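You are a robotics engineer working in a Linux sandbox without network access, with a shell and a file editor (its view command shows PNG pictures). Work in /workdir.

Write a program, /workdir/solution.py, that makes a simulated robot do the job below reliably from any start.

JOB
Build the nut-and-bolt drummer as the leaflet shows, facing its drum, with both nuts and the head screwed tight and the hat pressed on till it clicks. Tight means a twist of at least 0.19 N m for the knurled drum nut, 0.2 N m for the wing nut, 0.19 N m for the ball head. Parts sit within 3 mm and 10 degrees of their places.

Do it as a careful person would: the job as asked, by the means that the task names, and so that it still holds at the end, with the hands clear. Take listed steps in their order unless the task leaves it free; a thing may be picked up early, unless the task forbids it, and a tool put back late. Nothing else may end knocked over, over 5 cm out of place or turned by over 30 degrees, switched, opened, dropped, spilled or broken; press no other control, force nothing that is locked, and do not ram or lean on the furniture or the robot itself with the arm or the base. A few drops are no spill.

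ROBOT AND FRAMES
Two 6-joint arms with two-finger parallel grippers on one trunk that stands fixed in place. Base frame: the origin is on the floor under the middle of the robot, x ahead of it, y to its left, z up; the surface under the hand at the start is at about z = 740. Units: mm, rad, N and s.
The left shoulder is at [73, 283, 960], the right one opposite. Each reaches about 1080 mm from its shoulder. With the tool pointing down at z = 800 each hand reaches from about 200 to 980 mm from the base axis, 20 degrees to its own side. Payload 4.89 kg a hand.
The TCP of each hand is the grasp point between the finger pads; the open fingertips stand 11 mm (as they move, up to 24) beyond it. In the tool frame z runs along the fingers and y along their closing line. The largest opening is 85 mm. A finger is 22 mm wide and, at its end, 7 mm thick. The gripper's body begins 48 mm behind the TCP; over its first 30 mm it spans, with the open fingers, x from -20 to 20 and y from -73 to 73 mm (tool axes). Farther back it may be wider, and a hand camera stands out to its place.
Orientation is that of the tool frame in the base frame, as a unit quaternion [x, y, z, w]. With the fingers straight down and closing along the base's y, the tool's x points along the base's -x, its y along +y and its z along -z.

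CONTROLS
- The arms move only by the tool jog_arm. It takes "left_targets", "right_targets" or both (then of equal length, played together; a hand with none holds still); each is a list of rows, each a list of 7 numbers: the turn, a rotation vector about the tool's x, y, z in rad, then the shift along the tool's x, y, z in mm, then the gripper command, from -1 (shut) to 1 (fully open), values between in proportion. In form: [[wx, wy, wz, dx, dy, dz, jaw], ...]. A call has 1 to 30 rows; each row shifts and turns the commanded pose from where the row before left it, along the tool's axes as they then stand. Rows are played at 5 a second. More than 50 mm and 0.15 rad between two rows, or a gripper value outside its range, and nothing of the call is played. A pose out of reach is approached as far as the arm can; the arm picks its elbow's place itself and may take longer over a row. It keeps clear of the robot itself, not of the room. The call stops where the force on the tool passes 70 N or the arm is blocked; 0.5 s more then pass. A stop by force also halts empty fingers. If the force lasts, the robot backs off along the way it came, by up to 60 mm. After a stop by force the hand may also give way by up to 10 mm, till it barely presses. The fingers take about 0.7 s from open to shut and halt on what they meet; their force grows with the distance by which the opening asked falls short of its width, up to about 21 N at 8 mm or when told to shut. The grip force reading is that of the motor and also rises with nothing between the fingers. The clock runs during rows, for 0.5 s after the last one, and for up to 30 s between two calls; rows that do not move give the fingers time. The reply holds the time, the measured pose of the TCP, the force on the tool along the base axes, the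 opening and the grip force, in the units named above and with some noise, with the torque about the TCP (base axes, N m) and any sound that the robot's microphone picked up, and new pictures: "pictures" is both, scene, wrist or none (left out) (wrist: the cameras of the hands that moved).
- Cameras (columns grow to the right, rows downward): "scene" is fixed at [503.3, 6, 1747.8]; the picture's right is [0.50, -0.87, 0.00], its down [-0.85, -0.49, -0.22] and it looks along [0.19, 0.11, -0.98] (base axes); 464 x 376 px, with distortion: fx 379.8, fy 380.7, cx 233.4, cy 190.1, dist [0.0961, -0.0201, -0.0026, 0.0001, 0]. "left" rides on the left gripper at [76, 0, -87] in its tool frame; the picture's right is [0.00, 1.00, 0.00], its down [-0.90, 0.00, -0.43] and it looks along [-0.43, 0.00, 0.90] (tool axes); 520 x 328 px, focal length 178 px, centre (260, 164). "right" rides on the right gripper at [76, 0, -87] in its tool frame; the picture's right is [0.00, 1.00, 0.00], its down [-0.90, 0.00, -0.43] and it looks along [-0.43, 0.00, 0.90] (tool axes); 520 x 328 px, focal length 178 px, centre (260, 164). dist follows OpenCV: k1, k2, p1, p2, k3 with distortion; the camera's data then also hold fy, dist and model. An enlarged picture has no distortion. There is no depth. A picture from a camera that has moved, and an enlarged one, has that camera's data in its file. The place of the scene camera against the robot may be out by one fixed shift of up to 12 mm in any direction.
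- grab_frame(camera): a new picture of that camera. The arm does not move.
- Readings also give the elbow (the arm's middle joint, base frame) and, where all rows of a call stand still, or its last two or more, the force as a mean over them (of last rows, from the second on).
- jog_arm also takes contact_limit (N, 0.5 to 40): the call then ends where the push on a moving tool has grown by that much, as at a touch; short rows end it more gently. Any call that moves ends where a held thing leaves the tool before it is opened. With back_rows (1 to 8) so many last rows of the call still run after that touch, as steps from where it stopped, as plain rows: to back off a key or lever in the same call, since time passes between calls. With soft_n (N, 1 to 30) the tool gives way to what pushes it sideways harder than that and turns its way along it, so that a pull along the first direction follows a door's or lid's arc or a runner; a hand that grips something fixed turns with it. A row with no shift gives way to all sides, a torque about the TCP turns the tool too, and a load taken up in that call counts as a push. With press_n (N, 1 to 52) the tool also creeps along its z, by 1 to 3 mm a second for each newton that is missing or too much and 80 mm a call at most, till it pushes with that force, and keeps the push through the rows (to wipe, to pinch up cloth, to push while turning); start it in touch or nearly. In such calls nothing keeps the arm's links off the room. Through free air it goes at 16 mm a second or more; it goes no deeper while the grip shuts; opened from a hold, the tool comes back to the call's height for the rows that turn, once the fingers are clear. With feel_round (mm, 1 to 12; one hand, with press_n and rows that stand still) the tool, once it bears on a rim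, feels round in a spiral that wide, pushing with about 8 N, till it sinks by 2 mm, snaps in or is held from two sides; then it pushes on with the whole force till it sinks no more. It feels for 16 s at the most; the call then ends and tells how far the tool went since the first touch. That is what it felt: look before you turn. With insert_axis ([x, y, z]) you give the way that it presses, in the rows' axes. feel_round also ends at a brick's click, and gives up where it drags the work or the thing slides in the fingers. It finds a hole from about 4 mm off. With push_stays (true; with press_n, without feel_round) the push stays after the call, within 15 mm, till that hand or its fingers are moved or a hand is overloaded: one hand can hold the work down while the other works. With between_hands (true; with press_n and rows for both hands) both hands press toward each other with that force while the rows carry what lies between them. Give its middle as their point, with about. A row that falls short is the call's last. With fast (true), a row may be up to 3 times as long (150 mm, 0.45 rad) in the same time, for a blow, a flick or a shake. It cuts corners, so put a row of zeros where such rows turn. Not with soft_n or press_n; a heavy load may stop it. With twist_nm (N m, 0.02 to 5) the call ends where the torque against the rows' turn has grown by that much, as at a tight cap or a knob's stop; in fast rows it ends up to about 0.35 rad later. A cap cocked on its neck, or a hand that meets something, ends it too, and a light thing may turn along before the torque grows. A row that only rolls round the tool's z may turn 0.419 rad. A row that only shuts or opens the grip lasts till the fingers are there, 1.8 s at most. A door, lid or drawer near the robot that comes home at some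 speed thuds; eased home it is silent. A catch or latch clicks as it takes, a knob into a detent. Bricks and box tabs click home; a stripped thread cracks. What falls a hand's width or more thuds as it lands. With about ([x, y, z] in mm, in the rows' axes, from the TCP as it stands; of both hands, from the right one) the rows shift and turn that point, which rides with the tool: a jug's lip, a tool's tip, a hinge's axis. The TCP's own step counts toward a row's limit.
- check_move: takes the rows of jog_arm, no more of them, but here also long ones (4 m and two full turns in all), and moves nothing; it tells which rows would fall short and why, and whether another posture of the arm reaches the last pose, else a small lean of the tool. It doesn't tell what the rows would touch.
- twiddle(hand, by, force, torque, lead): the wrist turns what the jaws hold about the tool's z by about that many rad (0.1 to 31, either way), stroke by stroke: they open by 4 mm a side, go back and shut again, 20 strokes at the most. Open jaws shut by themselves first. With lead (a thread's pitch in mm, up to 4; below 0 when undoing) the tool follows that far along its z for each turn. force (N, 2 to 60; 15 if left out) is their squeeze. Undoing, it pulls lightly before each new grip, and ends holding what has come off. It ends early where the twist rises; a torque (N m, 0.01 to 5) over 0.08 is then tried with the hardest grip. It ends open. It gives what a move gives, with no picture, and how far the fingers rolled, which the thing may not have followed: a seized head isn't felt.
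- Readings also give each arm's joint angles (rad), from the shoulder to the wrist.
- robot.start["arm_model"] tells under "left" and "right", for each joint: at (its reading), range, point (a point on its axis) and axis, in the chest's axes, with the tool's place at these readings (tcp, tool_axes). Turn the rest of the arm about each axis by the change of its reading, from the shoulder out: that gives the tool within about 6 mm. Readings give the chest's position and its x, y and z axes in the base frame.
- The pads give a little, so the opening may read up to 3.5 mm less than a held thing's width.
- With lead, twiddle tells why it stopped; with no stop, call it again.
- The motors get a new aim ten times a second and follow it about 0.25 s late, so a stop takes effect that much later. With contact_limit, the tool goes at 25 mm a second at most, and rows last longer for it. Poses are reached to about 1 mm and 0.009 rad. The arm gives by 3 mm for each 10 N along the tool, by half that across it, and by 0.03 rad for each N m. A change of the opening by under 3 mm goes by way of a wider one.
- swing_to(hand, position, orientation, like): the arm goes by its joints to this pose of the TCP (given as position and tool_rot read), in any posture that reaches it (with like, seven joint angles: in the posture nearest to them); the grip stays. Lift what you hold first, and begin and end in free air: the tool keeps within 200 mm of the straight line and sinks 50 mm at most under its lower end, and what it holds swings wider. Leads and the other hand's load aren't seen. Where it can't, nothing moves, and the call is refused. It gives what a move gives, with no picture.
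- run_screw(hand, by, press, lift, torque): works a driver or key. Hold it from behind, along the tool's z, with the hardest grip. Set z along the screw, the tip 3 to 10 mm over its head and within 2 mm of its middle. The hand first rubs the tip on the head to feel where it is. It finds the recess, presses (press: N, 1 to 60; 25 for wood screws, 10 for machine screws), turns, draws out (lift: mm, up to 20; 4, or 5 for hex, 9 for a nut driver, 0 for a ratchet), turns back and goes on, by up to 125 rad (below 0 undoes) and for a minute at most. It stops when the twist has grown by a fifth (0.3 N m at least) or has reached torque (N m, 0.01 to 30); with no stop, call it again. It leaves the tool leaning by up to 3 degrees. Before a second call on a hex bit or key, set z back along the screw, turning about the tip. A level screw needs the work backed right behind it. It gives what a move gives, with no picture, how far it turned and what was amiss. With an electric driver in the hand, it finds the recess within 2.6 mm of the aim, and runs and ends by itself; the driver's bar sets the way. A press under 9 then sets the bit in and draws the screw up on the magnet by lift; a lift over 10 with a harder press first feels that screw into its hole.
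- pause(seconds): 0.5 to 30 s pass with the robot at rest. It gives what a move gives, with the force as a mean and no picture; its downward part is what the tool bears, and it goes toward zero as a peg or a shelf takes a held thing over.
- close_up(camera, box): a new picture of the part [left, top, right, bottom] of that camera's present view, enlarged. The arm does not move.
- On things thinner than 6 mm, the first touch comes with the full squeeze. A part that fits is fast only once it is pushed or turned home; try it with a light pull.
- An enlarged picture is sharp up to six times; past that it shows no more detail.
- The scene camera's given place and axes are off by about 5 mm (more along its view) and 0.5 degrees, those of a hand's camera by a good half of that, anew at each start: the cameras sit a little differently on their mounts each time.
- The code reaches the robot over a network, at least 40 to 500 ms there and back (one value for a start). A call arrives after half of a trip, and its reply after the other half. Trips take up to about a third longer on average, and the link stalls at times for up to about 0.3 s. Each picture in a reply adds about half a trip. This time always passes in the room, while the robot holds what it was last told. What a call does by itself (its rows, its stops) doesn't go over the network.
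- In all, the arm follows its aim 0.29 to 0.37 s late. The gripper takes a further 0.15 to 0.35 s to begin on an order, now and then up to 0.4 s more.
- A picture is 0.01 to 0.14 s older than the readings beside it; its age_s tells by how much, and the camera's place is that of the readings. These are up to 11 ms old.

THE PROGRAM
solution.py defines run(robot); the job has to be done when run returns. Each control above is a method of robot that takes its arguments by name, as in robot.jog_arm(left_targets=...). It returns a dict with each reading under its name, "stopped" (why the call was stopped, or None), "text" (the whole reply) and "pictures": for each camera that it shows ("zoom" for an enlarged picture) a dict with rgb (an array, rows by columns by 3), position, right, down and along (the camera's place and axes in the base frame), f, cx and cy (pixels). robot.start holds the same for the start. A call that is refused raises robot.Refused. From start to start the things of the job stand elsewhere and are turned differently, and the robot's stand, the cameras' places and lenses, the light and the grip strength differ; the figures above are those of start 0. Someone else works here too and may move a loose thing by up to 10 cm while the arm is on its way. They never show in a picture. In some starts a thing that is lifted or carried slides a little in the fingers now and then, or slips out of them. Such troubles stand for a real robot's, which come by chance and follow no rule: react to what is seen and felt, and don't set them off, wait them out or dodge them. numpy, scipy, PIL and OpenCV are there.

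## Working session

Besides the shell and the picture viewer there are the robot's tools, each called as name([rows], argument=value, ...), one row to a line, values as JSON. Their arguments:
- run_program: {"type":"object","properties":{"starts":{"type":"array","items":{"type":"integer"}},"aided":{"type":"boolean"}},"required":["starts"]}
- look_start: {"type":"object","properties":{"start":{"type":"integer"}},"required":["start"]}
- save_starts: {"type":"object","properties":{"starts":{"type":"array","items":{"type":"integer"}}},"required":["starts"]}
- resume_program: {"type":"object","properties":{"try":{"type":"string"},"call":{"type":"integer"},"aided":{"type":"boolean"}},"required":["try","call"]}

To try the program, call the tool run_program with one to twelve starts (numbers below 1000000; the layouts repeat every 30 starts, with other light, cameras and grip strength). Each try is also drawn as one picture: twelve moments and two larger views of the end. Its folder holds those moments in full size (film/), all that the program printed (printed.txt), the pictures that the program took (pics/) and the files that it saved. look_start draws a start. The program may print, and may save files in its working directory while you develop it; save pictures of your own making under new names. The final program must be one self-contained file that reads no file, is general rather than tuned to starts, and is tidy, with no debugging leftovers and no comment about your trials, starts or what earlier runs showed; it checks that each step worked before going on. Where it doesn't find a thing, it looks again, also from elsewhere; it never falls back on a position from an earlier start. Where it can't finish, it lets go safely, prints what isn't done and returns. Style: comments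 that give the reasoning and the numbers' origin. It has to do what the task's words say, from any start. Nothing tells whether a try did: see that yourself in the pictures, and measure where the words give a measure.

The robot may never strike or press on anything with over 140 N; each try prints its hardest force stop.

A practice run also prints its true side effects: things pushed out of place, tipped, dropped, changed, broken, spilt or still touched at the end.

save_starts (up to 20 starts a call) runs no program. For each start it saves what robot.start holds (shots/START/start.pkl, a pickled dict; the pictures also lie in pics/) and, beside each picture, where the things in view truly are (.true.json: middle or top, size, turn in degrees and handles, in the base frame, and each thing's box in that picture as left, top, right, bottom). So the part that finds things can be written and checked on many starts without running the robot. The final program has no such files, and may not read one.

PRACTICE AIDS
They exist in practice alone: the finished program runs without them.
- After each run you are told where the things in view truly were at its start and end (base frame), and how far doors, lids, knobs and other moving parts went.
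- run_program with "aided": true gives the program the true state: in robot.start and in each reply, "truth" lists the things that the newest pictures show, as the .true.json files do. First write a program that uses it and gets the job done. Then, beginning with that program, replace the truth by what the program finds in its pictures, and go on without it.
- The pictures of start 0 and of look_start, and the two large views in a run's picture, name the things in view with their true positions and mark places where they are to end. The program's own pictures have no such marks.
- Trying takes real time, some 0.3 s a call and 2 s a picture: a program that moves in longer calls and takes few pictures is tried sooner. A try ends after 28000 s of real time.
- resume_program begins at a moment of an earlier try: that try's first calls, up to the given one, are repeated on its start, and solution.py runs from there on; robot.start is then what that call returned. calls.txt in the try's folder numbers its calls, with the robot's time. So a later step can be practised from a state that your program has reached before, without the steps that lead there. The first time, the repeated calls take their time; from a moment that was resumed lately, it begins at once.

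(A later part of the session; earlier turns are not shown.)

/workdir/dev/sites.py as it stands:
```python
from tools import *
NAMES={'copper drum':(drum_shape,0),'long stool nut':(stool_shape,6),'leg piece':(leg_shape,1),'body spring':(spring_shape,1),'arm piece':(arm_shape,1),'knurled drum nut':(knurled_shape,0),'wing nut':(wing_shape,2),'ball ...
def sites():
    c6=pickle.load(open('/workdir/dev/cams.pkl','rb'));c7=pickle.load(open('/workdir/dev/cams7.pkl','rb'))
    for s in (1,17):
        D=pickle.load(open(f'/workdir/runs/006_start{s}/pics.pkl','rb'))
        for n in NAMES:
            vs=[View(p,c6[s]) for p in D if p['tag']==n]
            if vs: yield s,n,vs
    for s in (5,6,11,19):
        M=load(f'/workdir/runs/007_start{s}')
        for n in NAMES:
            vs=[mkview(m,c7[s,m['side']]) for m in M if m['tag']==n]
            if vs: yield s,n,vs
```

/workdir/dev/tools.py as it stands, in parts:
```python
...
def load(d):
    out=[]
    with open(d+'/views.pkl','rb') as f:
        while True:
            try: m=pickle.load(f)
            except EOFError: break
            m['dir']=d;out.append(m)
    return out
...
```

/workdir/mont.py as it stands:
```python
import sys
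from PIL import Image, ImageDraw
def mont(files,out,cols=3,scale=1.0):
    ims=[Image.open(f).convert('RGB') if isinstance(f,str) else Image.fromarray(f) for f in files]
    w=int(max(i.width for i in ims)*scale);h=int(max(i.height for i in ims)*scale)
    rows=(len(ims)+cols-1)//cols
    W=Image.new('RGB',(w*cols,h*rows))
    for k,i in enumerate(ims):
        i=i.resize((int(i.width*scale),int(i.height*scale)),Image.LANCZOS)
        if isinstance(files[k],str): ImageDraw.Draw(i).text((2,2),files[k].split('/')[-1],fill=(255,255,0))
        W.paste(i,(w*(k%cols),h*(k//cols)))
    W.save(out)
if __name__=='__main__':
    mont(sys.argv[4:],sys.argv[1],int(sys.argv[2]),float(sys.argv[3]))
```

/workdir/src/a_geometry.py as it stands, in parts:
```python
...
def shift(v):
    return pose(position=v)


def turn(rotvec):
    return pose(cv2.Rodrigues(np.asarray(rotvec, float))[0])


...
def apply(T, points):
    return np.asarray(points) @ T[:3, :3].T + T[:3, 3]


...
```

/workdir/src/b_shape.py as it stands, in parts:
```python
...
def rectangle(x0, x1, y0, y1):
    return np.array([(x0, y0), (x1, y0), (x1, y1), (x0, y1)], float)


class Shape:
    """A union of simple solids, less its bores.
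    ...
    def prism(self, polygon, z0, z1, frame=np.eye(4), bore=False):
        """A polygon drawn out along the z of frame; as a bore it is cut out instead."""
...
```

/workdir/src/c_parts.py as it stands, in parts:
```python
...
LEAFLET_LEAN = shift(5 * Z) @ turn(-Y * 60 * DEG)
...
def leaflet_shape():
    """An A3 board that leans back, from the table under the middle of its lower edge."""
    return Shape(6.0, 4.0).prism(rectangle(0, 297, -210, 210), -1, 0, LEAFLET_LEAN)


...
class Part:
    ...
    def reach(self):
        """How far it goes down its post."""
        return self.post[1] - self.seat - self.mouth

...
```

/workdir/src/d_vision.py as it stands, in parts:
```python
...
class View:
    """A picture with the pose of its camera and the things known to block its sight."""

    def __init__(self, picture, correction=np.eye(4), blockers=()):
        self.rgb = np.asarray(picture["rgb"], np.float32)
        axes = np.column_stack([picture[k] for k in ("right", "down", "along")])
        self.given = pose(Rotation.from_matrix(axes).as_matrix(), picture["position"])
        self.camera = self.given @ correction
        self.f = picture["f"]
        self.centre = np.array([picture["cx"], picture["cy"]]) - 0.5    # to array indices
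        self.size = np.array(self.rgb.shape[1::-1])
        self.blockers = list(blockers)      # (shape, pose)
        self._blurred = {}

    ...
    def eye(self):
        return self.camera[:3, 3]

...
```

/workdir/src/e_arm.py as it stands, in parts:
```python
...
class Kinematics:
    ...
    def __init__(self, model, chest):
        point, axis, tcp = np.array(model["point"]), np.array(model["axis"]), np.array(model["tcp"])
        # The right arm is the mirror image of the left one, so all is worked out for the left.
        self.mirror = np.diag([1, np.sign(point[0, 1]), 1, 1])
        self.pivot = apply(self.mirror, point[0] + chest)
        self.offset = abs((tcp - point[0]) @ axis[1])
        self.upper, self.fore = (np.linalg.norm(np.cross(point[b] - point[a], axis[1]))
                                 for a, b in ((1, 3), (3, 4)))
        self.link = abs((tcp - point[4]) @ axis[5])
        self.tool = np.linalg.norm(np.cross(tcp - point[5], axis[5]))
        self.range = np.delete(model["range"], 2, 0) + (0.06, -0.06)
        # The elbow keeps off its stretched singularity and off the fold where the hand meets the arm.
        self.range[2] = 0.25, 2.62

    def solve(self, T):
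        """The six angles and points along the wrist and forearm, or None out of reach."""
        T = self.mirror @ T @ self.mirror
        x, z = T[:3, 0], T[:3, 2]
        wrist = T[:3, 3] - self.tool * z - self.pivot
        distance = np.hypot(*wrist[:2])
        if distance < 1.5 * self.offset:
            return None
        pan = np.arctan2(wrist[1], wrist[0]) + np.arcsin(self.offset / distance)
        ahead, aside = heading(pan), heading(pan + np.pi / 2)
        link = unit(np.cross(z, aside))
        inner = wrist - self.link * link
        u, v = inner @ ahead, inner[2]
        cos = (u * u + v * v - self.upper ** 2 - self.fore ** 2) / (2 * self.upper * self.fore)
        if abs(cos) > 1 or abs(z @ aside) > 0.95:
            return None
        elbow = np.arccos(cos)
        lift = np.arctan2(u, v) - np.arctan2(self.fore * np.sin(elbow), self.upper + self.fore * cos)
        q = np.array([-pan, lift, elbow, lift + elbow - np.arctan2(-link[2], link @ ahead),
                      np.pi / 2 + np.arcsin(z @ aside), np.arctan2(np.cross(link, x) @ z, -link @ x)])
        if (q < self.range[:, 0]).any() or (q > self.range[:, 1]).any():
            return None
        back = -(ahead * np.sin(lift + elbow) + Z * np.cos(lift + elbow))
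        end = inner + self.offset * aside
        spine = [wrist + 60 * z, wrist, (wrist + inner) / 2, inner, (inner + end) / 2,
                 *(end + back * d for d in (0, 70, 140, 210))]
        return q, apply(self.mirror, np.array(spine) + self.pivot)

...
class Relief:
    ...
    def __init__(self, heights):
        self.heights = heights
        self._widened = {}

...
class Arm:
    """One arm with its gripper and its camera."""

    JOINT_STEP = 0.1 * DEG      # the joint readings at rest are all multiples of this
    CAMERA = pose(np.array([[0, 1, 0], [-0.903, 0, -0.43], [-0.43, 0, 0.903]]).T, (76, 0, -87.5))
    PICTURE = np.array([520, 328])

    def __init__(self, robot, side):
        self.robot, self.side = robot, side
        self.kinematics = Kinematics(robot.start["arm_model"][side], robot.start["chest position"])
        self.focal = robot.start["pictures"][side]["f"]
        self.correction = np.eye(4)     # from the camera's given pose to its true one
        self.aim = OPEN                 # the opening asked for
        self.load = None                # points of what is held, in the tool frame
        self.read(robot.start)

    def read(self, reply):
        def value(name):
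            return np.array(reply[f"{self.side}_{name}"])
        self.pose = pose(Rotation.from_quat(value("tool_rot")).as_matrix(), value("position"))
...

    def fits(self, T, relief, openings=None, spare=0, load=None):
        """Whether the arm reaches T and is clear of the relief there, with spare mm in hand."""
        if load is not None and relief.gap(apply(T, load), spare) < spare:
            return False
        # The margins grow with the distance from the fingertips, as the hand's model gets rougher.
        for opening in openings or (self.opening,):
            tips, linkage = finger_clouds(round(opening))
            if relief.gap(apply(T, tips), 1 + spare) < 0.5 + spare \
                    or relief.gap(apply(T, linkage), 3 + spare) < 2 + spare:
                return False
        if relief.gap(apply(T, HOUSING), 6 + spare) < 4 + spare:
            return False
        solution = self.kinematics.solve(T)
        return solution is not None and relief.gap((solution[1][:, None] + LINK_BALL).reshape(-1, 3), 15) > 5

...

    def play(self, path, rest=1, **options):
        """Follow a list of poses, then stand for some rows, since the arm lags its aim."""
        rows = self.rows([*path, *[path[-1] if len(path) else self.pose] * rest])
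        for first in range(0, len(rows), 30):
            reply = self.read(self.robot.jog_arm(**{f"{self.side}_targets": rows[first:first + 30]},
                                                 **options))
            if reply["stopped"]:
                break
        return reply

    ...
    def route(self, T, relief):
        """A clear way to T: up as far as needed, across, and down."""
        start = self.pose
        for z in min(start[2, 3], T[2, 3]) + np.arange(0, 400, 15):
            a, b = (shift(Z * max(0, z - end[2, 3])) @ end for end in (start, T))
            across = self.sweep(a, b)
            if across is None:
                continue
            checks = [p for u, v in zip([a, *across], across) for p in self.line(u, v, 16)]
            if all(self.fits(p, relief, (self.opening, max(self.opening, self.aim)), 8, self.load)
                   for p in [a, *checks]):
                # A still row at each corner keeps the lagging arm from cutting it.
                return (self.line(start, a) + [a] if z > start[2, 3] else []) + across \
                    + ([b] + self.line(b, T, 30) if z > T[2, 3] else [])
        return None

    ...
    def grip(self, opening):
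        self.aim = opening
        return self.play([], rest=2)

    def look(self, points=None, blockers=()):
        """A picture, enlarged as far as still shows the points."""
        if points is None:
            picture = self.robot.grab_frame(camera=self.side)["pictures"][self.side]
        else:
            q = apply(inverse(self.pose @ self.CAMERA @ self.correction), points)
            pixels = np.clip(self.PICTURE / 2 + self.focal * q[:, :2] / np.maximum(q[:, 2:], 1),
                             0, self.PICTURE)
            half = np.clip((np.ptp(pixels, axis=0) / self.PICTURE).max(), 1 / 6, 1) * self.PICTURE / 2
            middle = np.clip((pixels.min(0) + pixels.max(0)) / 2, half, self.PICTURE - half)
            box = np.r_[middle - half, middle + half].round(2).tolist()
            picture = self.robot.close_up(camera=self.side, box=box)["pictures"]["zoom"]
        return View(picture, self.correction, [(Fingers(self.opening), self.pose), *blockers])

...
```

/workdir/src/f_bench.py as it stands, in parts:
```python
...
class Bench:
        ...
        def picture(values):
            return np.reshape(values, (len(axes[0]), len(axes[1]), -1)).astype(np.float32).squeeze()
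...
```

```bash
cd /workdir && cat src/f_bench.py src/g_grasp.py
```

```text
# ----------------------------------------------------------------------------
# The workbench: what stands where, as far as it has been seen.
# ----------------------------------------------------------------------------

TABLE = 740.0       # the table's height as given; the base, once measured, refines it


def chroma(rgb):
    """Red against green and blue against green, which shadows hardly change."""
    logs = np.log(rgb + 8)
    return logs[..., ::2] - logs[..., 1:2]


def find_mat(view):
    """The mat's pose, from the one green patch of its size, or None."""
    green = (chroma(view.blurred(1)) < (-0.1, 0.05)).all(2).astype(np.uint8)
    for contour in cv2.findContours(green, cv2.RETR_EXTERNAL, cv2.CHAIN_APPROX_NONE)[0]:
        border = view.ground(contour[:, 0], TABLE + MAT[2])
        centre, size, degrees = cv2.minAreaRect(border[:, :2].astype(np.float32))
        if np.allclose(sorted(size), MAT[:2], rtol=0.12):
            yaw = (degrees + 90 * (size[0] > size[1]) + 90) % 180 - 90
            return shift((*centre, TABLE + MAT[2])) @ turn(Z * yaw * DEG)
    return None


def disc(radius):
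    return cv2.getStructuringElement(cv2.MORPH_ELLIPSE, (2 * radius + 1,) * 2)


class Bench:
    """The poses of the mat, the base, the leaflet and the parts, and the clutter round them."""

    def __init__(self):
        self.mat_shape, self.base_shape, self.leaflet_shape = mat_shape(), base_shape(), leaflet_shape()
        self.mat = self.base = self.leaflet = None
        self.clutter = {}       # for each patch looked at, points on top of its large things
        self.loose = {}         # part: pose
        self.built = {}         # part: pose on the base

    def floor(self, points, margin=0):
        """The height of the mat or the table under the points, with the mat grown by margin."""
        on_mat = (abs(apply(inverse(self.mat), points)[..., :2]) < np.divide(MAT[:2], 2) + margin).all(-1)
        return self.mat[2, 3] - MAT[2] * ~on_mat

    def assembly(self):
        return [(part.shape, self.base @ T) for part, T in self.built.items()]

    def things(self, but=None):
        """(shape, pose) of the base and the parts."""
        return [(self.base_shape, self.base), *self.assembly(),
                *((part.shape, T) for part, T in self.loose.items() if part is not but)]

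    def relief(self, but=None):
        """The heights of everything but one part."""
        top = lattice(*(np.arange(-size / 2, size / 2, 0.7) for size in MAT[:2]), [0.0])
        for x, y, radius, height in PEGS:
            top[np.hypot(top[:, 0] - x, top[:, 1] - y) < radius, 2] = height
        points = [apply(self.mat, top), *self.clutter.values(),
                  *(apply(T, shape.skin) for shape, T in self.things(but))]
        if self.leaflet is not None:
            points.append(apply(self.leaflet @ LEAFLET_LEAN,
                                lattice(np.arange(0, 298, 1.4), np.arange(-210, 210, 0.7), [0])))
        return Relief.level(self.mat[2, 3] - MAT[2]).raised(np.vstack(points))

    def strays(self, view, centre, half):
        """Places in a patch of the bench with edges that no known thing explains.

        Large things beside the mat (baskets, shirts) are noted as clutter on the way.
        """
        axes = [np.arange(-h - 45, h + 46.0) for h in half]     # with a border, to judge sizes
        points = centre + lattice(*axes, [0])
        points[:, 2] = self.floor(points) + 0.5

        def picture(values):
            return np.reshape(values, (len(axes[0]), len(axes[1]), -1)).astype(np.float32).squeeze()
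        view.blockers += [(self.mat_shape, self.mat), *self.things()]
        if self.leaflet is not None:
            view.blockers.append((self.leaflet_shape, self.leaflet))
        shown = cv2.erode(picture(view.shows(points)), disc(5)) > 0
        on_mat, on_table = (picture(self.floor(points, m) == self.mat[2, 3] - MAT[2] * (m > 0)) > 0 for m in (-4, 5))
        rgb = cv2.remap(view.blurred(0.8), picture(view.project(points)[0]), None, cv2.INTER_LINEAR)

        # Wood is redder than green and greener than blue by over 0.1; cloth and plastic aren't.
        red, blue = chroma(rgb).transpose(2, 0, 1)
        wood = (red > 0.07) & (blue < -0.14) & (red < -2 * blue)
        large = cv2.morphologyEx(picture(shown & on_table & ~wood), cv2.MORPH_CLOSE, disc(3))
        large = cv2.morphologyEx(large, cv2.MORPH_OPEN, disc(28), borderValue=0)
        inward = cv2.distanceTransform(large.astype(np.uint8), cv2.DIST_L2, 3).ravel()
        # Rims are up to 60 mm high and heaps up to 120; what is seen may lie at any such height.
        foot, height = points[inward > 0], (57 + inward[inward > 0]).clip(62, 120)
        self.clutter[tuple(centre.round())] = np.vstack([
            foot + (view.eye - foot) * (1, 1, 0) * h / (view.eye[2] - foot[:, 2:]) + np.outer(height, Z)
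            for h in (0, 60)])

        gx, gy = np.gradient(np.log(rgb + DARK) @ CONTRASTS, axis=(0, 1))
        edges = (dot(gx, gx) + dot(gy, gy) > 0.09 ** 2) & shown & (on_mat | on_table) \
            & (cv2.dilate(large, disc(6)) == 0)
        crowd = cv2.GaussianBlur(picture(edges), (0, 0), 10)
        peaks = (crowd == cv2.dilate(crowd, disc(12))) & (crowd > 0.08)
        return list(points[peaks.ravel() & (abs(points - centre)[:, :2] <= np.add(half, 6)).all(1)])

    def rests(self, part, T):
        """A factor, 1 where the part at T lies on the mat, the table, the base's plate or a peg."""
        corners, middle = apply(T, part.shape.corners), part.middle(T)
        sunk = (self.floor(corners, -2) - corners[:, 2]).max()
        afloat = corners[:, 2].min() - self.floors(middle, part.shape.radius)[1]
        return 1 - 0.1 * np.clip(max(sunk, afloat) - 2.5, 0, 4)

    def floors(self, place, radius):
        """The lowest and the highest level that a part within radius of place may rest on."""
        low, high = self.floor(place, -radius), self.floor(place, radius)
        x, y, _ = apply(inverse(self.mat), place)
        perches = [height for px, py, _, height in PEGS if np.hypot(x - px, y - py) < radius]
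        x, y, _ = apply(inverse(self.base), place)
        perches += [top for px, top in (FIGURE, DRUM, CYMBAL, HEAD_PEG) if np.hypot(x - px, y) < radius + 20]
        return low, high + max([PLATE * (abs(x) < 80 + radius and abs(y) < 36 + radius), *perches])

    def matches(self, part, views, place, count, hints=()):
        """(score, pose) for the likeliest poses of the part near place, and for those hinted at."""
        guesses = part.stencils.guesses(views, place, self.floors(place, part.shape.radius + 10), count)
        found = []
        for T in [*hints, *(shake(part.shape, T, views, 1.5 * part.stencils.cell)
                            for match, T in guesses if match > 0.24)]:
            T = fit(part.shape, shake(part.shape, T, views, 1.5), views)
            found.append((support(part.shape, T, views) * self.rests(part, T), part.righted(T)))
        return found

    def is_free(self, part, T):
        """Whether the part could be at T without sharing its room with a known thing."""
        points = apply(T, part.cloud[::4])
        return all((shape.depth(apply(inverse(other), points)) > -0.5).mean() < 0.12
                   for shape, other in self.things(but=part)
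                   if np.linalg.norm(apply(other, shape.middle) - part.middle(T)) < shape.radius + part.shape.radius)


# ----------------------------------------------------------------------------
# Choosing a grasp that works both where the part lies and where it has to go.
# ----------------------------------------------------------------------------

BACK_OFF = 24.0     # mm from which the fingers come in along their own axis
LONGEST_SLIDE = 12.0


@dataclass
class Plan:
    cost: float
    hold: np.ndarray    # the tool's pose in the part's frame
    width: float
    opening: float
    goal: np.ndarray    # the part's pose when it is let go
    final: bool         # the goal is its place in the drummer, not a spot to take it anew from


@lru_cache(maxsize=None)
def grasps(part):
    """All ways to hold the part, as arrays of (tool pose in the part's frame, width, weakness)."""
    found = []
    mass = part.cloud.mean(0)
    for frame, width, length, shaky in part.pinches:
        touch = np.linspace(-length / 2, length / 2, 25)
        heights = np.unique([0, *np.array([-0.4, 0.4]) * length * (length > 6)])
        for pitch, flip in itertools.product(np.arange(0, 360, 15) * DEG, (0, np.pi)):
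            axes = turn(Y * pitch) @ DOWN @ turn(Z * flip)
            # The point at this height of the line of touch lies at (aside, deep) on the pad.
            height, aside, deep = lattice(heights, (0, -6, 6), (1.5, 3, 4.5, 6.5, 9, 13)).T[..., None]
            on_pad = np.minimum(11 - abs(aside + (touch - height) * axes[2, 0]),
                                deep - (touch - height) * axes[2, 2])
            span = length * (on_pad > 0.5).mean(1)
            lever = np.linalg.norm(apply(frame, height * Z) - mass, axis=1)
            weakness = shaky + 2.5 / on_pad.max(1).clip(None, 8) + (3 + 0.1 * lever) / (span + 3) \
                + 0.02 * abs(aside[:, 0])
            holds = np.tile(axes, (len(height), 1, 1))
            holds[:, :3, 3] = height * Z - aside * axes[:3, 0] - (fingertip(width) - deep) * axes[:3, 2]
            found.append((frame @ holds, np.full(len(holds), width), weakness))
    return [np.concatenate(column) for column in zip(*found)]


def fingers_pass(part, hold, width):
    """Whether only the pads meet the part as the fingers come in and shut."""
    x, y, z = apply(inverse(hold), part.cloud).T
    x, y, tip = abs(x), abs(y) - width / 2, fingertip(width)
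    return not (((x < 12) & (z < tip + 0.5) & (y > 0.7)) | ((x < 22) & (z < tip - 37) & (y > 0.7))
                | (z < -44)).any()


def off_axis(hold):
    """How far (rad, mm) the tool's axis is from the part's."""
    return angle(hold[..., :3, 2], -Z), np.linalg.norm(np.cross(hold[..., :3, 2], hold[..., :3, 3]), axis=-1)


def seat_pose(part, yaw=0.0):
    """The part's place, in the base's frame."""
    return shift((part.post[0], 0, part.seat)) @ turn(Z * yaw)


def awkwardness(T, roll=0.06):
    """A cost for leaning the tool and for rolling its camera away from the robot's side."""
    lean = angle(T[..., :3, 2], -Z)
    return np.where(lean < 66 * DEG, 0.8 * lean ** 2, np.inf) + roll * np.arctan2(T[..., 1, 0], -T[..., 0, 0]) ** 2


def seat_for(arm, bench, relief, part, hold, openings):
    """The best pose on its post to which the part can be taken in this hold, or None."""
    seats = sorted((bench.base @ seat_pose(part, yaw * DEG) for yaw in part.yaws),
                   key=lambda seat: awkwardness(seat @ hold))
    # Where the fingers can't follow, a part that is well on its post may slide the last bit.
    for slide_down, seat in itertools.product((0, 5, LONGEST_SLIDE), seats[:12]):
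        goal = shift(slide_down * Z) @ seat
        if slide_down <= max(0, part.reach - 5) and all(arm.fits(T, relief, openings, 1) for T in (
                goal @ hold, goal @ hold @ shift(-BACK_OFF * Z), shift(Z * (part.reach + 30)) @ seat @ hold)):
            return goal
    return None


def free_spots(bench, relief, part):
    """Places on the mat with room round them, the roomiest and nearest first."""
    spots = apply(bench.mat, lattice(np.arange(-80, 81, 10), np.arange(-220, 221, 10), [0]))
    room = sum(10.0 * (relief.height(spots, margin) < spots[:, 2] + 2) for margin in (20, 30, 40, 50))
    fresh = np.linalg.norm((spots - part.middle(bench.loose[part]))[:, :2], axis=1) > 30
    merit = room - 0.08 * np.linalg.norm(spots[:, :2], axis=1) - 0.03 * abs(spots[:, 1])
    chosen = []
    for k in np.argsort(-merit):
        if fresh[k] and room[k] + 10 > part.shape.radius - 5 \
                and all(np.linalg.norm(spots[k] - other) > 50 for other in chosen):
            chosen.append(spots[k])
    return chosen[:3]


def spot_for(arm, relief, spots, part, attitude, hold, openings):
    """A pose on a free spot where the part can be set down in this attitude and hold, or None."""
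    options = []
    for (rank, spot), yaw in itertools.product(enumerate(spots), np.arange(0, 360, 30) * DEG):
        T = turn(Z * yaw) @ attitude
        T = shift(spot - (*part.middle(T)[:2], apply(T, part.shape.corners)[:, 2].min())) @ T
        if arm.kinematics.solve(T @ hold):
            # With its top toward the robot, a lying part is easy to stand up afterwards.
            options.append((0.3 * rank + awkwardness(T @ hold) + T[0, 2], T))
    for _, T in sorted(options, key=lambda option: option[0])[:12]:
        if all(arm.fits(T @ hold @ shift(-back * Z), relief, openings) for back in (0, BACK_OFF)):
            return T
    return None


def plan_grasp(arm, bench, part):
    """The best way for this arm to take the part toward its place, or None.

    If no hold serves for both ends, the part is stood upright on the mat, or
    failing that just laid where there is room, to be taken anew from there.
    """
    relief = bench.relief(but=part)
    lying = bench.loose[part]
    # The part's height is off by up to 2 mm against the relief's, but it is known to rest on it.
    corners = apply(lying, part.shape.corners)
    lying = shift(-Z * np.clip((corners[:, 2] - bench.floor(corners, -2)).min(), -2, 2)) @ lying
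    holds, widths, weakness = grasps(part)
    picks = lying @ holds
    leans, asides = off_axis(holds)
    # Each hold comes with three choices of the gap a side and of the spare room, at a cost.
    gaps, spares, penalties = np.array([(5, 1, 0), (3, 1, 0.3), (2.5, 0, 0.8)]).T
    costs = (weakness + awkwardness(picks))[:, None] + penalties
    for x, side in itertools.product((-11, 11), (-1, 1)):       # a quick test of the fingertips' corners
        corner = np.stack(np.broadcast_arrays(x, side * (widths[:, None] / 2 + gaps + 7.5),
                                              fingertip(widths[:, None] + 2 * gaps), 1), -1) @ picks.mT
        costs[corner[..., 2] < relief.height(corner, 1) + 0.5 + spares] = np.inf

    spots = free_spots(bench, relief, part)
    tilt = angle(lying[:3, 2], Z)
    on_its_side = turn(unit(swing(lying[:3, 2], Z)) * (tilt - np.pi / 2)) @ lying
    stands = len(part.yaws) > 1     # the legs and the arms can't stand upright
    for extra, attitude in [(0, np.eye(4)), *[(3, np.eye(4))] * stands,
                            *[(6, on_its_side)] * int(tilt > 100 * DEG), (9, lying)]:
        total = costs + (extra + awkwardness(attitude @ holds, roll=0))[:, None]
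        if not extra and (part.twist or part.snaps):    # these need the tool's axis on the post's
            total[(leans > DEG) | (asides > 1)] = np.inf
        if not extra:                                   # the post's tip must stay out of the palm
            x, _, z = ((Z * (part.reach - LONGEST_SLIDE) - holds[:, None, :3, 3]) @ holds[:, :3, :3])[:, 0].T
            total[(abs(x) < 30) & (z < -45)] = np.inf
        failures = 0
        for k, choice in zip(*np.unravel_index(np.argsort(total, None)[:4000], total.shape)):
            if total[k, choice] == np.inf or failures > 250:
                break
            openings = widths[k], widths[k] + 2 * gaps[choice]
            way = [picks[k] @ shift(-BACK_OFF * Z * t) for t in (0, 0.33, 0.67, 1)] + [shift(40 * Z) @ picks[k]]
            if fingers_pass(part, holds[k], widths[k]) \
                    and all(arm.fits(T, relief, openings, int(spares[choice])) for T in way):
                goal = spot_for(arm, relief, spots, part, attitude, holds[k], openings) if extra \
                    else seat_for(arm, bench, relief, part, holds[k], openings)
                if goal is not None:
                    return Plan(total[k, choice], holds[k], *openings, goal, not extra)
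                failures += 1
    return None
```

```bash
cd /workdir && cat src/h_scout.py dev/rec.py dev/x1.py
```

```text
# ----------------------------------------------------------------------------
# Looking round with the hand cameras.
# ----------------------------------------------------------------------------

SURE = 0.36         # a support that wrong matches hardly ever reach
LIKELY = 0.27       # the least support of a right match, in poor light or half hidden
BALL = sphere_points(30)
THREE_SIDES = [heading(245 * DEG, 36 * DEG), heading(115 * DEG, 36 * DEG), heading(np.pi, 3 * DEG)]


class Scout:
    """Keeps the bench's picture up to date, and only one arm at a time over it."""

    def __init__(self, robot):
        self.arms = Arm(robot, "left"), Arm(robot, "right")
        self.bench, self.parts = Bench(), kit()
        self.arm = self.arms[1]
        self.base_seen_by = {}      # each arm's readings are off by a millimetre in their own way

    def relief(self, but=None):
        # Until the leaflet is found, the hands stay as high as they start.
        return Relief.level(TABLE + 280) if self.bench.leaflet is None else self.bench.relief(but)

    def park(self):
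        self.arm.aim = OPEN
        self.arm.travel(shift(apply(self.arm.kinematics.mirror, (450, 480, TABLE + 325))) @ DOWN, self.relief())

    def use(self, arm):
        if arm is not self.arm:
            self.park()
            self.arm = arm
        if self.bench.leaflet is not None:
            if arm not in self.base_seen_by:
                self.calibrate()
            self.bench.base = self.base_seen_by[arm]

    def face(self, target, direction, distance, yaw=None):
        """Bring the camera to a viewpoint; False if there is none."""
        relief = self.relief()
        T = self.arm.viewpoint(target, direction, distance, relief, yaw)
        if T is not None:
            self.arm.travel(T, relief)
        return T is not None

    def get_bearings(self):
        """Find the mat, the base on it and the leaflet behind it."""
        bench = self.bench
        self.use(self.arms[0])
        for x, y in ((600, 30), (500, 250), (500, -150), (750, 100)):
            self.arm.travel(shift((x, y, TABLE + 410)) @ turn(-0.15 * Y) @ DOWN, self.relief())
            bench.mat = find_mat(self.arm.look())
            if bench.mat is not None:
                break
        else:
            raise Trouble("the mat with the kit is not to be seen")
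        self.find_base()
        self.find_leaflet()
        self.calibrate()
        self.face(bench.mat[:3, 3], Z, 450)
        bench.mat[2, 3] = bench.base[2, 3]
        bench.mat = fit(bench.mat_shape, bench.mat, [self.arm.look(apply(bench.mat, 1.1 * bench.mat_shape.corners))],
                        (10, 6, 4, 4), (bench.mat, STANDING))
        self.find_leaflet()

    def find_base(self):
        bench, shape = self.bench, self.bench.base_shape
        for azimuth in (180, 130, 230):
            self.face(bench.mat[:3, 3], heading(azimuth * DEG, 20 * DEG), 440)
            view = self.arm.look(apply(bench.mat, lattice((-170, 130), (-220, 220), [0])))
            T = slide(shape, bench.mat, view, 150, np.arange(0, 180, 4) * DEG)
            # The plate looks the same from either end; the posts tell them apart.
            options = [fit(shape, shake(shape, T @ turn(Z * yaw), [view], 6), [view]) for yaw in (0, np.pi)]
            scores = [support(shape, option, [view]) for option in options]
            log('base', T[:3, 3], scores) #DEV
            if max(scores) > LIKELY:
                bench.base = T @ turn(Z * np.pi * np.argmax(scores))
                return
        raise Trouble("the drummer's base is not to be seen")

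    def find_leaflet(self):
        shape, behind = self.bench.leaflet_shape, self.bench.mat @ shift((MAT[0] / 2 + 60, 0, -MAT[2]))
        for azimuth in (180, 150, 210):
            self.face(apply(behind, shape.middle), heading(azimuth * DEG, 35 * DEG), 480)
            view = self.arm.look(apply(behind, shape.middle + 1.5 * (shape.corners - shape.middle)))
            T = slide(shape, behind, view, 140, np.arange(-30, 31) * DEG)
            T = fit(shape, T, [view], (10, 6, 4, 4), (T, STANDING))
            log('leaflet', T[:3, 3], rotvec_of(T) / DEG, support(shape, T, [view])) #DEV
            if support(shape, fit(shape, T, [view], (8, 6, 4, 4)), [view]) > LIKELY:
                self.bench.leaflet = T
                return
        raise Trouble("the leaflet, which the arms must keep clear of, is not to be seen")

    def calibrate(self):
        """Learn how the camera sits on its mount, and the base's exact pose, from seven sides."""
        arm, bench = self.arm, self.bench
        wide, close = [], []
        arm.aim = OPEN
        for azimuth, tilt, distance, yaw in ((180, 15, 260, 0), (0, 0, 190, 100), (90, 38, 200, 40), (0, 0, 170, 0),
                                             (270, 38, 200, -40), (0, 0, 190, -100), (180, 40, 210, 0)):
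            if self.face(apply(bench.base, 70 * Z), heading(azimuth * DEG, tilt * DEG), distance, yaw * DEG):
                wide.append(arm.look(apply(bench.base, lattice((-95, 95), (-50, 50), (0, 60))), bench.assembly()))
                close += [arm.look(apply(bench.base, [(x, 0, top - 10)]), bench.assembly()) for x, top in (FIGURE, CYMBAL)]
        # The plate's lone edges can't be mistaken for each other, so it leads the way.
        T, correction = fit_camera(plate(Shape(2.0, 2.0)), bench.base, wide, arm.correction, (12, 12, 8, 8, 5, 3, 2))
        T, correction = fit_camera(bench.base_shape, T, wide + close, correction, (2, 1.5, 1, 1, 0.7, 0.7, 0.5, 0.5, 0.4))
        log('cal', arm.side, T[:3, 3], rotvec_of(T) / DEG, correction[:3, 3], rotvec_of(correction) / DEG, len(wide), support(bench.base_shape, T, close)) #DEV
        if len(wide) < 4 or support(bench.base_shape, T, close) < LIKELY:
            raise Trouble(f"the {arm.side} camera could not be calibrated")
        arm.correction = correction
        bench.base = self.base_seen_by[arm] = T

    def photograph(self, places, radius, distance, blockers=()):
        """For each of some places that lie close together, views from three sides."""
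        views = [[self.arm.look(place + radius * BALL, blockers) for place in places]
                 for direction in THREE_SIDES if self.face(np.mean(places, 0), direction, distance)]
        if not views:
            raise Trouble(f"the {self.arm.side} camera can't get near")
        return list(zip(*views))

    def nearer_arm(self, place):
        """The arm to look at a place with; the one in use is kept while it reaches well."""
        reach = [np.hypot(*(apply(arm.kinematics.mirror, place) - arm.kinematics.pivot)[:2]) for arm in self.arms]
        return self.arm if reach[self.arms.index(self.arm)] < 780 else self.arms[int(np.argmin(reach))]

    def survey(self, near=None, lean=Z):
        """Go over the bench, or the patches near a place, and name the things not yet known."""
        bench, half = self.bench, np.array([85, 100])
        rows = lattice((300, 100, -100, -300), (-205, -35, 135), [0])[:, [1, 0, 2]].reshape(4, 3, 3)
        rows[1::2] = rows[1::2, ::-1]
        places = []
        for centre in apply(bench.mat, rows.reshape(-1, 3)):
            if near is None or (abs(centre - near)[:2] < half + 115).all():
                self.use(self.nearer_arm(centre))
                self.arm.aim = OPEN
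                if self.face(centre, lean, 380, 0):
                    view = self.arm.look(centre + lattice(*zip(-half - 25, half + 50), [0]))
                    places += bench.strays(view, centre, half)
        log('places', *[p[:2].round() for p in places]) #DEV
        candidates = []
        while places:
            places.sort(key=lambda place: np.linalg.norm(place - self.arm.pose[:3, 3]))
            first = places[0]
            group = [place + 12 * Z for place in places if np.linalg.norm(place - first) < 150]
            places = [place for place in places if np.linalg.norm(place - first) >= 150]
            self.use(self.nearer_arm(np.mean(group, 0)))
            for place, views in zip(group, self.photograph(group, 50, 290)):
                candidates += [(*match, part) for part in self.parts if part not in bench.built
                               for match in bench.matches(part, views, place, 3)]
        # The best matches go first; no part can be in two places, nor two parts in one.
        named = set()
        for score, T, part in sorted(candidates, key=lambda candidate: -candidate[0]):
            if part not in named and score > (SURE if part in bench.loose else LIKELY) and bench.is_free(part, T):
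                bench.loose[part] = T
                named.add(part)
                log('  named', part.name, round(score, 2), part.middle(T), round(angle(T[:3, 2], Z) / DEG)) #DEV

    def inspect(self, part):
        """Measure a loose part from close by; forget its pose if it is no longer there."""
        last = self.bench.loose[part]
        self.arm.aim = OPEN
        views, = self.photograph([part.middle(last)], part.shape.radius + 12, 210)
        score, T = max(self.bench.matches(part, views, part.middle(last), 8, [last]), key=lambda match: match[0])
        log('inspect', part.name, round(score, 2), part.middle(T), part.middle(T) - part.middle(last), round(angle(T[:3, 2], Z) / DEG)) #DEV
        del self.bench.loose[part]
        if score > LIKELY and self.bench.is_free(part, T):
            self.bench.loose[part] = T
        return part in self.bench.loose

# ---- dev recorder ----
import os, pickle, time, traceback
cv2.setNumThreads(1)
_LOG=open('log.txt','w'); _T0=time.time()
np.set_printoptions(precision=2,suppress=True,linewidth=200)
def log(*a): print('%5.0f'%(time.time()-_T0),*a,file=_LOG,flush=True)
TAG=['']
_look=Arm.look
def _rec(self,points=None,blockers=()):
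    v=_look(self,points,blockers)
    f=sorted((x for x in os.listdir('pics') if x.endswith('.png')),key=lambda x:int(x.split('_')[0]))[-1]
    v.file=f
    with open('views.pkl','ab') as o: pickle.dump(dict(file=f,tag=TAG[0],side=self.side,pose=self.pose,opening=self.opening,correction=self.correction),o)
    return v
Arm.look=_rec
class Spy:
    def __init__(s,robot): s._r=robot;s.start=robot.start;s.Refused=robot.Refused;s.n=0
    def __getattr__(s,name):
        f=getattr(s._r,name)
        def call(**k):
            s.n+=1;r=f(**k)
            if name in('close_up','grab_frame'): return r
            side=k.get('hand') or ('left' if 'left_targets' in k else 'right')
            o={a:b for a,b in k.items() if 'targets' not in a and a!='hand'}
            extra=r['text'].split('chest axes')[-1].split('\n',1)[1:] if 'chest axes' in r['text'] else [r['text']]
            g=lambda x:r.get(side+'_'+x)
            with open('calls.log','a') as F: print(s.n,'t',r.get('time'),name,side[0],len(k.get(side+'_targets',[])),o or '','p',g('position'),'o',g('opening'),g('finger_force'),'F',g('wrist_force'),'M',g('wrist_torque'),'q',g('joint angles'),' '.join(extra).replace('\n',' | '),file=F)
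            return r
        return call
def save(s,robot,name):
    b=s.bench
    pickle.dump(dict(n=robot.n,arm=s.arm.side,corr=[a.correction for a in s.arms],seen={a.side:T for a,T in s.base_seen_by.items()},b={k:getattr(b,k) for k in('mat','base','leaflet','clutter')},loose={p.name:T for p,T in b.loose.items()},built={p.name:T for p,T in b.built.items()}),open(name+'.pkl','wb'))
    log('SAVED',name,robot.n)
def run(robot):
    robot=Spy(robot);s=Scout(robot)
    s.get_bearings();TAG[0]='survey';s.survey();save(s,robot,'survey')
    TAG[0]='fingers'
    for a in s.arms[::-1]:
        s.use(a);s.face(s.bench.base[:3,3]+(-200,0,0),Z,200)
        for o in(25,45): a.grip(o);a.look(apply(a.pose,lattice((-12,12),(-25,25),(5,25))))
```

```bash
cd /workdir && cat runs/008_start1/log.txt; tail -3 runs/008_start1/calls.log; cat dev/tools.py | head -60; cat dev/truth.py; python3 - <<'E'
import pickle,numpy as np
from scipy.spatial.transform import Rotation as R
np.set_printoptions(precision=2,suppress=True)
for k in range(20):
    s=pickle.load(open(f'shots/{k}/start.pkl','rb'))
    print(k,*[R.from_quat(s[h+'_tool_rot']).inv().apply(np.array(s['pictures'][h]['position'])-s[h+'_position']) for h in('left','right')], s['left_tool_rot'],np.array(s['pictures']['left']['along']).round(4).tolist())
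E
```

```text
   13 base [646.81  78.44 751.  ] [np.float64(0.38647094846267566), np.float64(0.6639211856808855)]
   21 leaflet [865.31 109.91 739.97] [ 0.01 -0.05  0.67] 0.49776783764059984
   60 cal left [644.74  79.71 752.84] [  0.04  -0.01 -89.93] [ 1.55 -1.48 -2.41] [ 0.07 -0.09 -0.34] 7 0.6343279646936074
   71 leaflet [861.88 109.06 741.78] [ 0.   -0.02  1.  ] 0.5998084427245174
  167 cal right [644.45  80.52 750.46] [ -0.02  -0.05 -89.92] [ 3.94  0.43 -7.12] [ 0.   -0.01 -0.01] 7 0.6004111352627284
  185 places [564. 440.] [663. 359.] [875. 318.] [762. 211.] [782. 139.] [787. 260.] [799.  86.] [869. 264.] [871. 175.] [581. 184.] [529. 112.] [534. 167.] [552.  89.] [710. -81.] [737.  14.] [735.  13.] [737. -31.] [799.  79.] [888.  25.] [904. -78.] [ 780. -290.] [ 621. -175.] [ 624. -133.] [ 700. -176.] [ 709. -131.]
  427   named cymbal 0.78 [ 704.26 -154.37  765.49] 0
  427   named drum skin 0.72 [ 619.39 -154.68  764.13] 0
  427   named cymbal tube 0.7 [699.49 -69.38 785.44] 0
  427   named copper drum 0.64 [533.81 100.87 759.6 ] 0
  427   named hat 0.62 [805.8   83.21 760.07] 0
  427   named long stool nut 0.56 [661.66 359.93 766.64] 0
  427   named leg piece 0.53 [740.37  -1.44 761.25] 32
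  427   named ball head 0.52 [780.98 139.82 768.12] 0
  427   named wing nut 0.49 [759.82 210.97 761.91] 1
  427   named knurled drum nut 0.45 [531.58 167.63 748.8 ] 4
  427   named arm piece 0.44 [792.91 284.55 757.23] 23
  427   named body spring 0.39 [581.54 184.28 772.12] 1
  427 SAVED survey 194
202 t 301.8 jog_arm l 11  p [508.5, 80.1, 855.4] o 85.3 0.1 F [-0.2, -0.4, -1.0] M [-0.02, 0.03, 0.02] q [0.391, 0.396, 0.0, 1.852, 2.145, 1.532, 0.389] 
203 t 303.9 jog_arm l 2  p [508.7, 80.6, 855.6] o 25.6 0.0 F [-0.1, -0.5, 0.0] M [-0.02, 0.02, 0.03] q [0.389, 0.394, 0.0, 1.854, 2.149, 1.532, 0.389] 
205 t 306.2 jog_arm l 2  p [508.6, 80.6, 855.6] o 45.6 0.1 F [0.1, 0.0, -0.2] M [0.0, -0.05, 0.0] q [0.391, 0.394, 0.0, 1.854, 2.149, 1.532, 0.389] 
import os;os.environ["OPENBLAS_NUM_THREADS"]="1"
import sys,glob,pickle,json,time
sys.path.insert(0,'/workdir');sys.path.insert(0,'/workdir/dev')
from mont import mont
from truth import truth,matc
for _f in sorted(glob.glob('/workdir/src/*.py')): exec(compile(open(_f).read(),_f,'exec'))
np.set_printoptions(precision=2,suppress=True,linewidth=170)
def draw(view,items,up=2,crop=None):
    im=cv2.resize(view.rgb.astype(np.uint8),None,fx=up,fy=up,interpolation=cv2.INTER_CUBIC)
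    allp=[]
    for shape,T in items:
        px=view.outline(shape,T)[1];allp.append(px)
        for p in (px+.5)*up: 
            cv2.circle(im,(int(p[0]),int(p[1])),1,(255,0,255),-1)
    if crop:
        allp=np.vstack(allp)
        c=(allp.min(0)+allp.max(0))/2*up if len(allp) else view.size/2*up
        im=cv2.getRectSubPix(im,(crop,crop),(float(int(c[0]))+.5,float(int(c[1]))+.5))
    return im
def vec6(x): return shift(x[3:])@turn(np.array(x[:3])*.01)
def bundle(make,par,obs,poses,cams=None,reaches=(3,2,2,1,1,.7,.7,.5),fixed=(),verbose=True,pw=.05):
    """obs: (view, pose key, cam key or None). par dict. poses dict key->T, cams dict key->T (optimised)."""
    cams=cams or {}
    names=[k for k in par if k not in fixed]
    for reach in reaches:
        shape=make(**par); pert=[]
        for k in names:
            for e in (1e-3,-1e-3):
                s=make(**{**par,k:par[k]+e})
                if len(s.creases)==len(shape.creases) and len(s.rings)==len(shape.rings): break
            pert.append((s,e))
        pk=[k for k in poses if k not in fixed];ck=list(cams);n=len(names)+6*len(pk)+6*len(ck)
        A=np.eye(n)*pw;b=np.zeros(n);ss=[0,0]
        for v,p,c in obs:
            if c is not None: v.camera=v.given@cams[c]
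            T=poses[p];eye=apply(inverse(T),v.eye)
            rows=shape.all_edges(eye);P=apply(T,rows[:,:3]);ok=~shape.hides(rows[:,:3],eye)&v.shows(P)
            if ok.sum()<3: continue
            P=P[ok];px,nr,sc,seen=v.trace(P,rows[ok,3:6]@T[:3,:3].T,rows[ok,6])
            r=max(reach,2.5*sc.mean())
            way,tr=v.nearest_edges(px,nr,r/sc.mean());way=way*sc
            ac=np.c_[nr,-dot(nr,px-v.centre)/v.f]@v.camera[:3,:3].T
            w=seen*tr/(1+(way/(.3*r))**2)*np.minimum(1,(.25/sc)**2)
            J=np.zeros((len(P),n))
            for i,(s,e) in enumerate(pert):
                r2=s.all_edges(eye)
                if len(r2)==len(rows): J[:,i]=dot(ac,apply(T,r2[ok,:3])-P)/e
            if p in pk:
                i=len(names)+6*pk.index(p);J[:,i:i+3]=np.cross(P-T[:3,3],ac)@T[:3,:3]*.01;J[:,i+3:i+6]=ac@T[:3,:3]
            if c is not None:
                i=len(names)+6*len(pk)+6*ck.index(c);C=v.camera;J[:,i:i+3]=-np.cross(P-C[:3,3],ac)@C[:3,:3]*.01;J[:,i+3:i+6]=-ac@C[:3,:3]
            A+=J.T@(J*w[:,None]);b+=J.T@(w*way);ss[0]+=(w*way**2).sum();ss[1]+=w.sum()
        x=np.linalg.solve(A,b)
        for i,k in enumerate(names): par[k]+=float(np.clip(x[i],-1.5,1.5))
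        for j,k in enumerate(pk): i=len(names)+6*j;poses[k]=poses[k]@vec6(x[i:i+6])
        for j,k in enumerate(ck): i=len(names)+6*len(pk)+6*j;cams[k]=cams[k]@vec6(x[i:i+6])
    if verbose:
        print('rms %.3f w %.0f'%((ss[0]/ss[1])**.5,ss[1]),{k:round(v,2) for k,v in par.items()})
        for k in pk: print(' pose',k,poses[k][:3,3],'tilt %.1f yaw %.1f'%(angle(poses[k][:3,2],Z)/DEG,np.arctan2(poses[k][1,0],poses[k][0,0])/DEG))
        for k in ck: print(' cam',k,cams[k][:3,3],rotvec_of(cams[k])/DEG)
import json,numpy as np
def truth(i):
    d={}
    for c in ('scene','left','right'):
        for t in json.load(open(f'/workdir/shots/{i%30}/pics/000_{c}.true.json'))['things']:
            d[t['name']]=t
    return d
def matc(d): return np.array(d['cymbal tube']['centre'][:2])+[-10,150]
0 [ 76.9   0.3 -88. ] [ 76.2   0.8 -86.1] [0.0, 1.0, 0.0, 0.0] [0.4295, -0.0005, -0.9031]
1 [ 76.7  -0.3 -87.9] [ 77.    0.2 -86.2] [0.0, 1.0, 0.0, 0.0] [0.4311, -0.0001, -0.9023]
2 [ 76.1  -0.3 -87.8] [ 76.7  -0.5 -86.1] [0.0, 1.0, 0.0, 0.0] [0.4293, 0.0001, -0.9032]
3 [ 76.2   0.3 -87.9] [ 75.5   0.2 -86.3] [0.0, 1.0, 0.0, 0.0] [0.4312, -0.0008, -0.9023]
4 [ 76.3   0.4 -87.5] [ 75.8   0.4 -86.3] [0.0, 1.0, 0.0, 0.0] [0.4311, -0.0011, -0.9024]
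5 [ 76.4   0.6 -87.9] [ 75.6   0.3 -86.1] [0.0, 1.0, 0.0, 0.0] [0.4314, -0.0009, -0.9022]
6 [ 76.4  -0.2 -87.8] [ 76.3   0.6 -86.1] [0.0, 1.0, 0.0, 0.0] [0.431, 0.001, -0.9023]
7 [ 76.6   0.4 -88.1] [ 75.7   0.6 -86.5] [0.0, 1.0, 0.0, 0.0] [0.4314, 0.0008, -0.9021]
8 [ 76.1   0.2 -87.8] [ 75.5   0.2 -85.9] [0.0, 1.0, 0.0, 0.0] [0.4299, -0.001, -0.9029]
9 [ 76.4   0.3 -87.7] [ 76.    0.4 -86.4] [0.0, 1.0, 0.0, 0.0] [0.4304, 0.0003, -0.9027]
10 [ 76.1   0.5 -87.9] [ 75.4   0.2 -86.1] [0.0, 1.0, 0.0, 0.0] [0.4306, 0.0014, -0.9025]
11 [ 76.2   0.6 -87.6] [ 75.6   0.1 -86.2] [0.0, 1.0, 0.0, 0.0] [0.4302, -0.0014, -0.9028]
12 [ 76.7  -0.4 -88.1] [ 77.1   0.3 -85.9] [0.0, 1.0, 0.0, 0.0] [0.4304, 0.0004, -0.9026]
13 [ 76.    0.5 -88.1] [ 75.4  -0.1 -86.1] [0.0, 1.0, 0.0, 0.0] [0.4308, -0.0004, -0.9025]
14 [ 75.8  -0.1 -88.1] [ 77.2  -0.7 -86.5] [0.0, 1.0, 0.0, 0.0] [0.4307, 0.0005, -0.9025]
15 [ 75.8  -0.3 -87.8] [ 76.2  -0.7 -86.1] [0.0, 1.0, 0.0, 0.0] [0.4303, 0.0004, -0.9026]
16 [ 75.9   0.5 -88.3] [ 75.5  -0.5 -86.1] [0.0, 1.0, 0.0, 0.0] [0.43, 0.0012, -0.9028]
17 [ 76.4  -0.5 -87.9] [ 77.    0.1 -86.4] [0.0, 1.0, 0.0, 0.0] [0.4305, 0.0007, -0.9026]
18 [ 76.   -0.3 -87.9] [ 76.9  -0.3 -86.2] [0.0, 1.0, 0.0, 0.0] [0.4295, -0.0003, -0.9031]
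19 [ 75.7  -0.1 -87.8] [ 76.1  -0.4 -86.4] [0.0, 1.0, 0.0, 0.0] [0.4305, -0.0022, -0.9026]
```

```bash
cd /workdir && python3 - <<'E'
import re
def sub(f,a,b):
    s=open(f).read(); assert s.count(a)==1,(f,a,s.count(a)); open(f,'w').write(s.replace(a,b))
sub('src/c_parts.py','''    return Shape(6.0, 4.0).prism(rectangle(0, 297, -210, 210), -1, 0, LEAFLET_LEAN)
''','''    shape = Shape(6.0, 4.0).prism(rectangle(0, 297, -210, 210), -1, 0, LEAFLET_LEAN)
    shape.weight = 0        # the room under it has no edges, but is out of sight
    return shape.prism([(0, -8), (148, -8), (148, 260), (0, 3)], -209, 209, turn(X * np.pi / 2))
''')
sub('src/d_vision.py','''    def __init__(self, picture, correction=np.eye(4), blockers=()):''','''    def __init__(self, picture, bias, correction, blockers):''')
sub('src/d_vision.py','''.as_matrix(), picture["position"])''','''.as_matrix(), picture["position"] - bias)''')
f='src/e_arm.py'
sub(f,'''        self.range = np.delete(model["range"], 2, 0) + (0.06, -0.06)
        # The elbow keeps off its stretched singularity and off the fold where the hand meets the arm.
        self.range[2] = 0.25, 2.62

    def solve(self, T):
        """The six angles and points along the wrist and forearm, or None out of reach."""''','''        self.range = np.delete(model["range"], 2, 0)
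        # The elbow keeps off its stretched singularity and off the fold where the hand meets the arm.
        self.range[2] = 0.1, 2.66

    def solve(self, T, roomy=False):
        """The six angles and points along the wrist and forearm, or None out of reach.

        A roomy pose leaves the joints enough play for small corrections.
        """''')
sub(f,'''        if (q < self.range[:, 0]).any() or (q > self.range[:, 1]).any():''','''        if (q < self.range[:, 0] + roomy * np.array([.04, .04, .2, .04, .04, .1])).any() \\
                or (q > self.range[:, 1] - roomy * np.array([.04, .04, .04, .04, .04, .1])).any():''')
sub(f,'(76, 0, -87.5))','(76.3, 0, -86.4))')
sub(f,'''        self.read(robot.start)

''','''        self.read(robot.start)
        # The camera's given place and the tool's reading differ by a fixed shift of a millimetre or two.
        self.bias = robot.start["pictures"][side]["position"] - (self.pose @ self.CAMERA)[:3, 3]

''')
sub(f,'View(picture, self.correction, [','View(picture, self.bias, self.correction, [')
sub(f,'''openings=None, spare=0, load=None):''','''openings=None, spare=0, load=None, roomy=True):''')
sub(f,'''        solution = self.kinematics.solve(T)
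        return solution is''','''        solution = self.kinematics.solve(T, roomy)
        return solution is''')
sub(f,'''        start = self.pose
        for z in min(start[2, 3], T[2, 3]) + np.arange(0, 400, 15):
            a, b = (shift(Z * max(0, z - end[2, 3])) @ end for end in (start, T))
            across''','''        a, b = start, _ = self.pose, T
        for z in min(start[2, 3], T[2, 3]) + np.arange(0, 400, 15):
            a, b = (higher if self.kinematics.solve(higher := shift(Z * max(0, z - end[2, 3])) @ end, True) else end
                    for end in (a, b))
            across''')
sub(f,'''(self.opening, max(self.opening, self.aim)), 8, self.load)
                   for''','''(self.opening, max(self.opening, self.aim)), 8, self.load, False)
                   for''')
sub(f,'''if z > start[2, 3] else []) + across''','''if a[2, 3] > start[2, 3] else []) + across''')
sub(f,'''if z > T[2, 3] else [])''','''if b[2, 3] > T[2, 3] else [])''')
sub(f,'def play(self, path, rest=1,','def play(self, path, rest=2,')
sub(f,'''        return self.play([], rest=2)''','''        return self.play([])''')
E
grep -n "View(" -r dev/*.py src/*.py; sed -n 60,80p dev/tools.py; cat dev/t_plan.py
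```

```text
dev/m_base.py:14:obs=[(View(p),s,s) for s in D for p in D[s] if p['tag'] in('base','post')]
dev/m_base.py:16:obs=[(View(p),s,s) for s in D for p in D[s] if p['tag'] not in('wide','fingers')]
dev/m_parts.py:41:        t=truth(s)[name];vs=[View(p,cams[s]) for p in D[s] if p['tag']==name]
dev/sites.py:8:            vs=[View(p,c6[s]) for p in D if p['tag']==n]
dev/tools.py:78:    v=View(p,m['correction'] if corr is None else corr,[(Fingers(m['opening']),m['pose'])]);v.m=m
src/e_arm.py:289:        return View(picture, self.bias, self.correction, [(Fingers(self.opening), self.pose), *blockers])
        for k in ck: print(' cam',k,cams[k][:3,3],rotvec_of(cams[k])/DEG)
    return par
def tri(views,pix):
    A=np.zeros((3,3));b=np.zeros(3)
    for v,p in zip(views,pix):
        d=unit(v.camera[:3,:3]@np.r_[(np.array(p)-v.centre)/v.f,1]);M=np.eye(3)-np.outer(d,d);A+=M;b+=M@v.eye
    return np.linalg.solve(A,b)
from PIL import Image
def load(d):
    out=[]
    with open(d+'/views.pkl','rb') as f:
        while True:
            try: m=pickle.load(f)
            except EOFError: break
            m['dir']=d;out.append(m)
    return out
def mkview(m,corr=None):
    p=json.load(open(m['dir']+'/pics/'+m['file'][:-3]+'json'));p['rgb']=np.array(Image.open(m['dir']+'/pics/'+m['file']).convert('RGB'))
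    v=View(p,m['correction'] if corr is None else corr,[(Fingers(m['opening']),m['pose'])]);v.m=m
    return v
from sites import *
P=pickle.load(open('poses.pkl','rb'));K=kit()
for s in (5,6,11,17,19):
    class R: start=pickle.load(open(f'/workdir/shots/{s}/start.pkl','rb'))
    arms=[Arm(R,x) for x in('left','right')];m=matc(truth(s));b=Bench();b.mat=shift([*m,752]);b.base=b.mat@shift(-45*X)@turn(-Z*np.pi/2)
    b.leaflet=shift([*(m+{5:(168,-68),6:(164,4),11:(179,20),17:(165,0),19:(158,0)}[s]),741])
    b.loose={p:p.righted(P[s,p.name]) for p in K if (s,p.name) in P}
    for p in K:
        if p in b.loose:
            o='%d %-10s tilt %3.0f'%(s,p.name[:10],angle(b.loose[p][:3,2],Z)/DEG)
            for a in arms:
                t=time.time();pl=plan_grasp(a,b,p)
                o+=' | %.1fs '%(time.time()-t)+('none' if pl is None else 'c %.1f w %.0f/%.0f lean %2.0f %2.0f tip %s'%(pl.cost,pl.width,pl.opening,angle((b.loose[p]@pl.hold)[:3,2],-Z)/DEG,angle((pl.goal@pl.hold)[:3,2],-Z)/DEG,apply(pl.hold,Z*fingertip(pl.width)).round(0)))
            if s==5 or angle(b.loose[p][:3,2],Z)>.2: print(o)
            del b.loose[p]
        b.built[p]=seat_pose(p)
```

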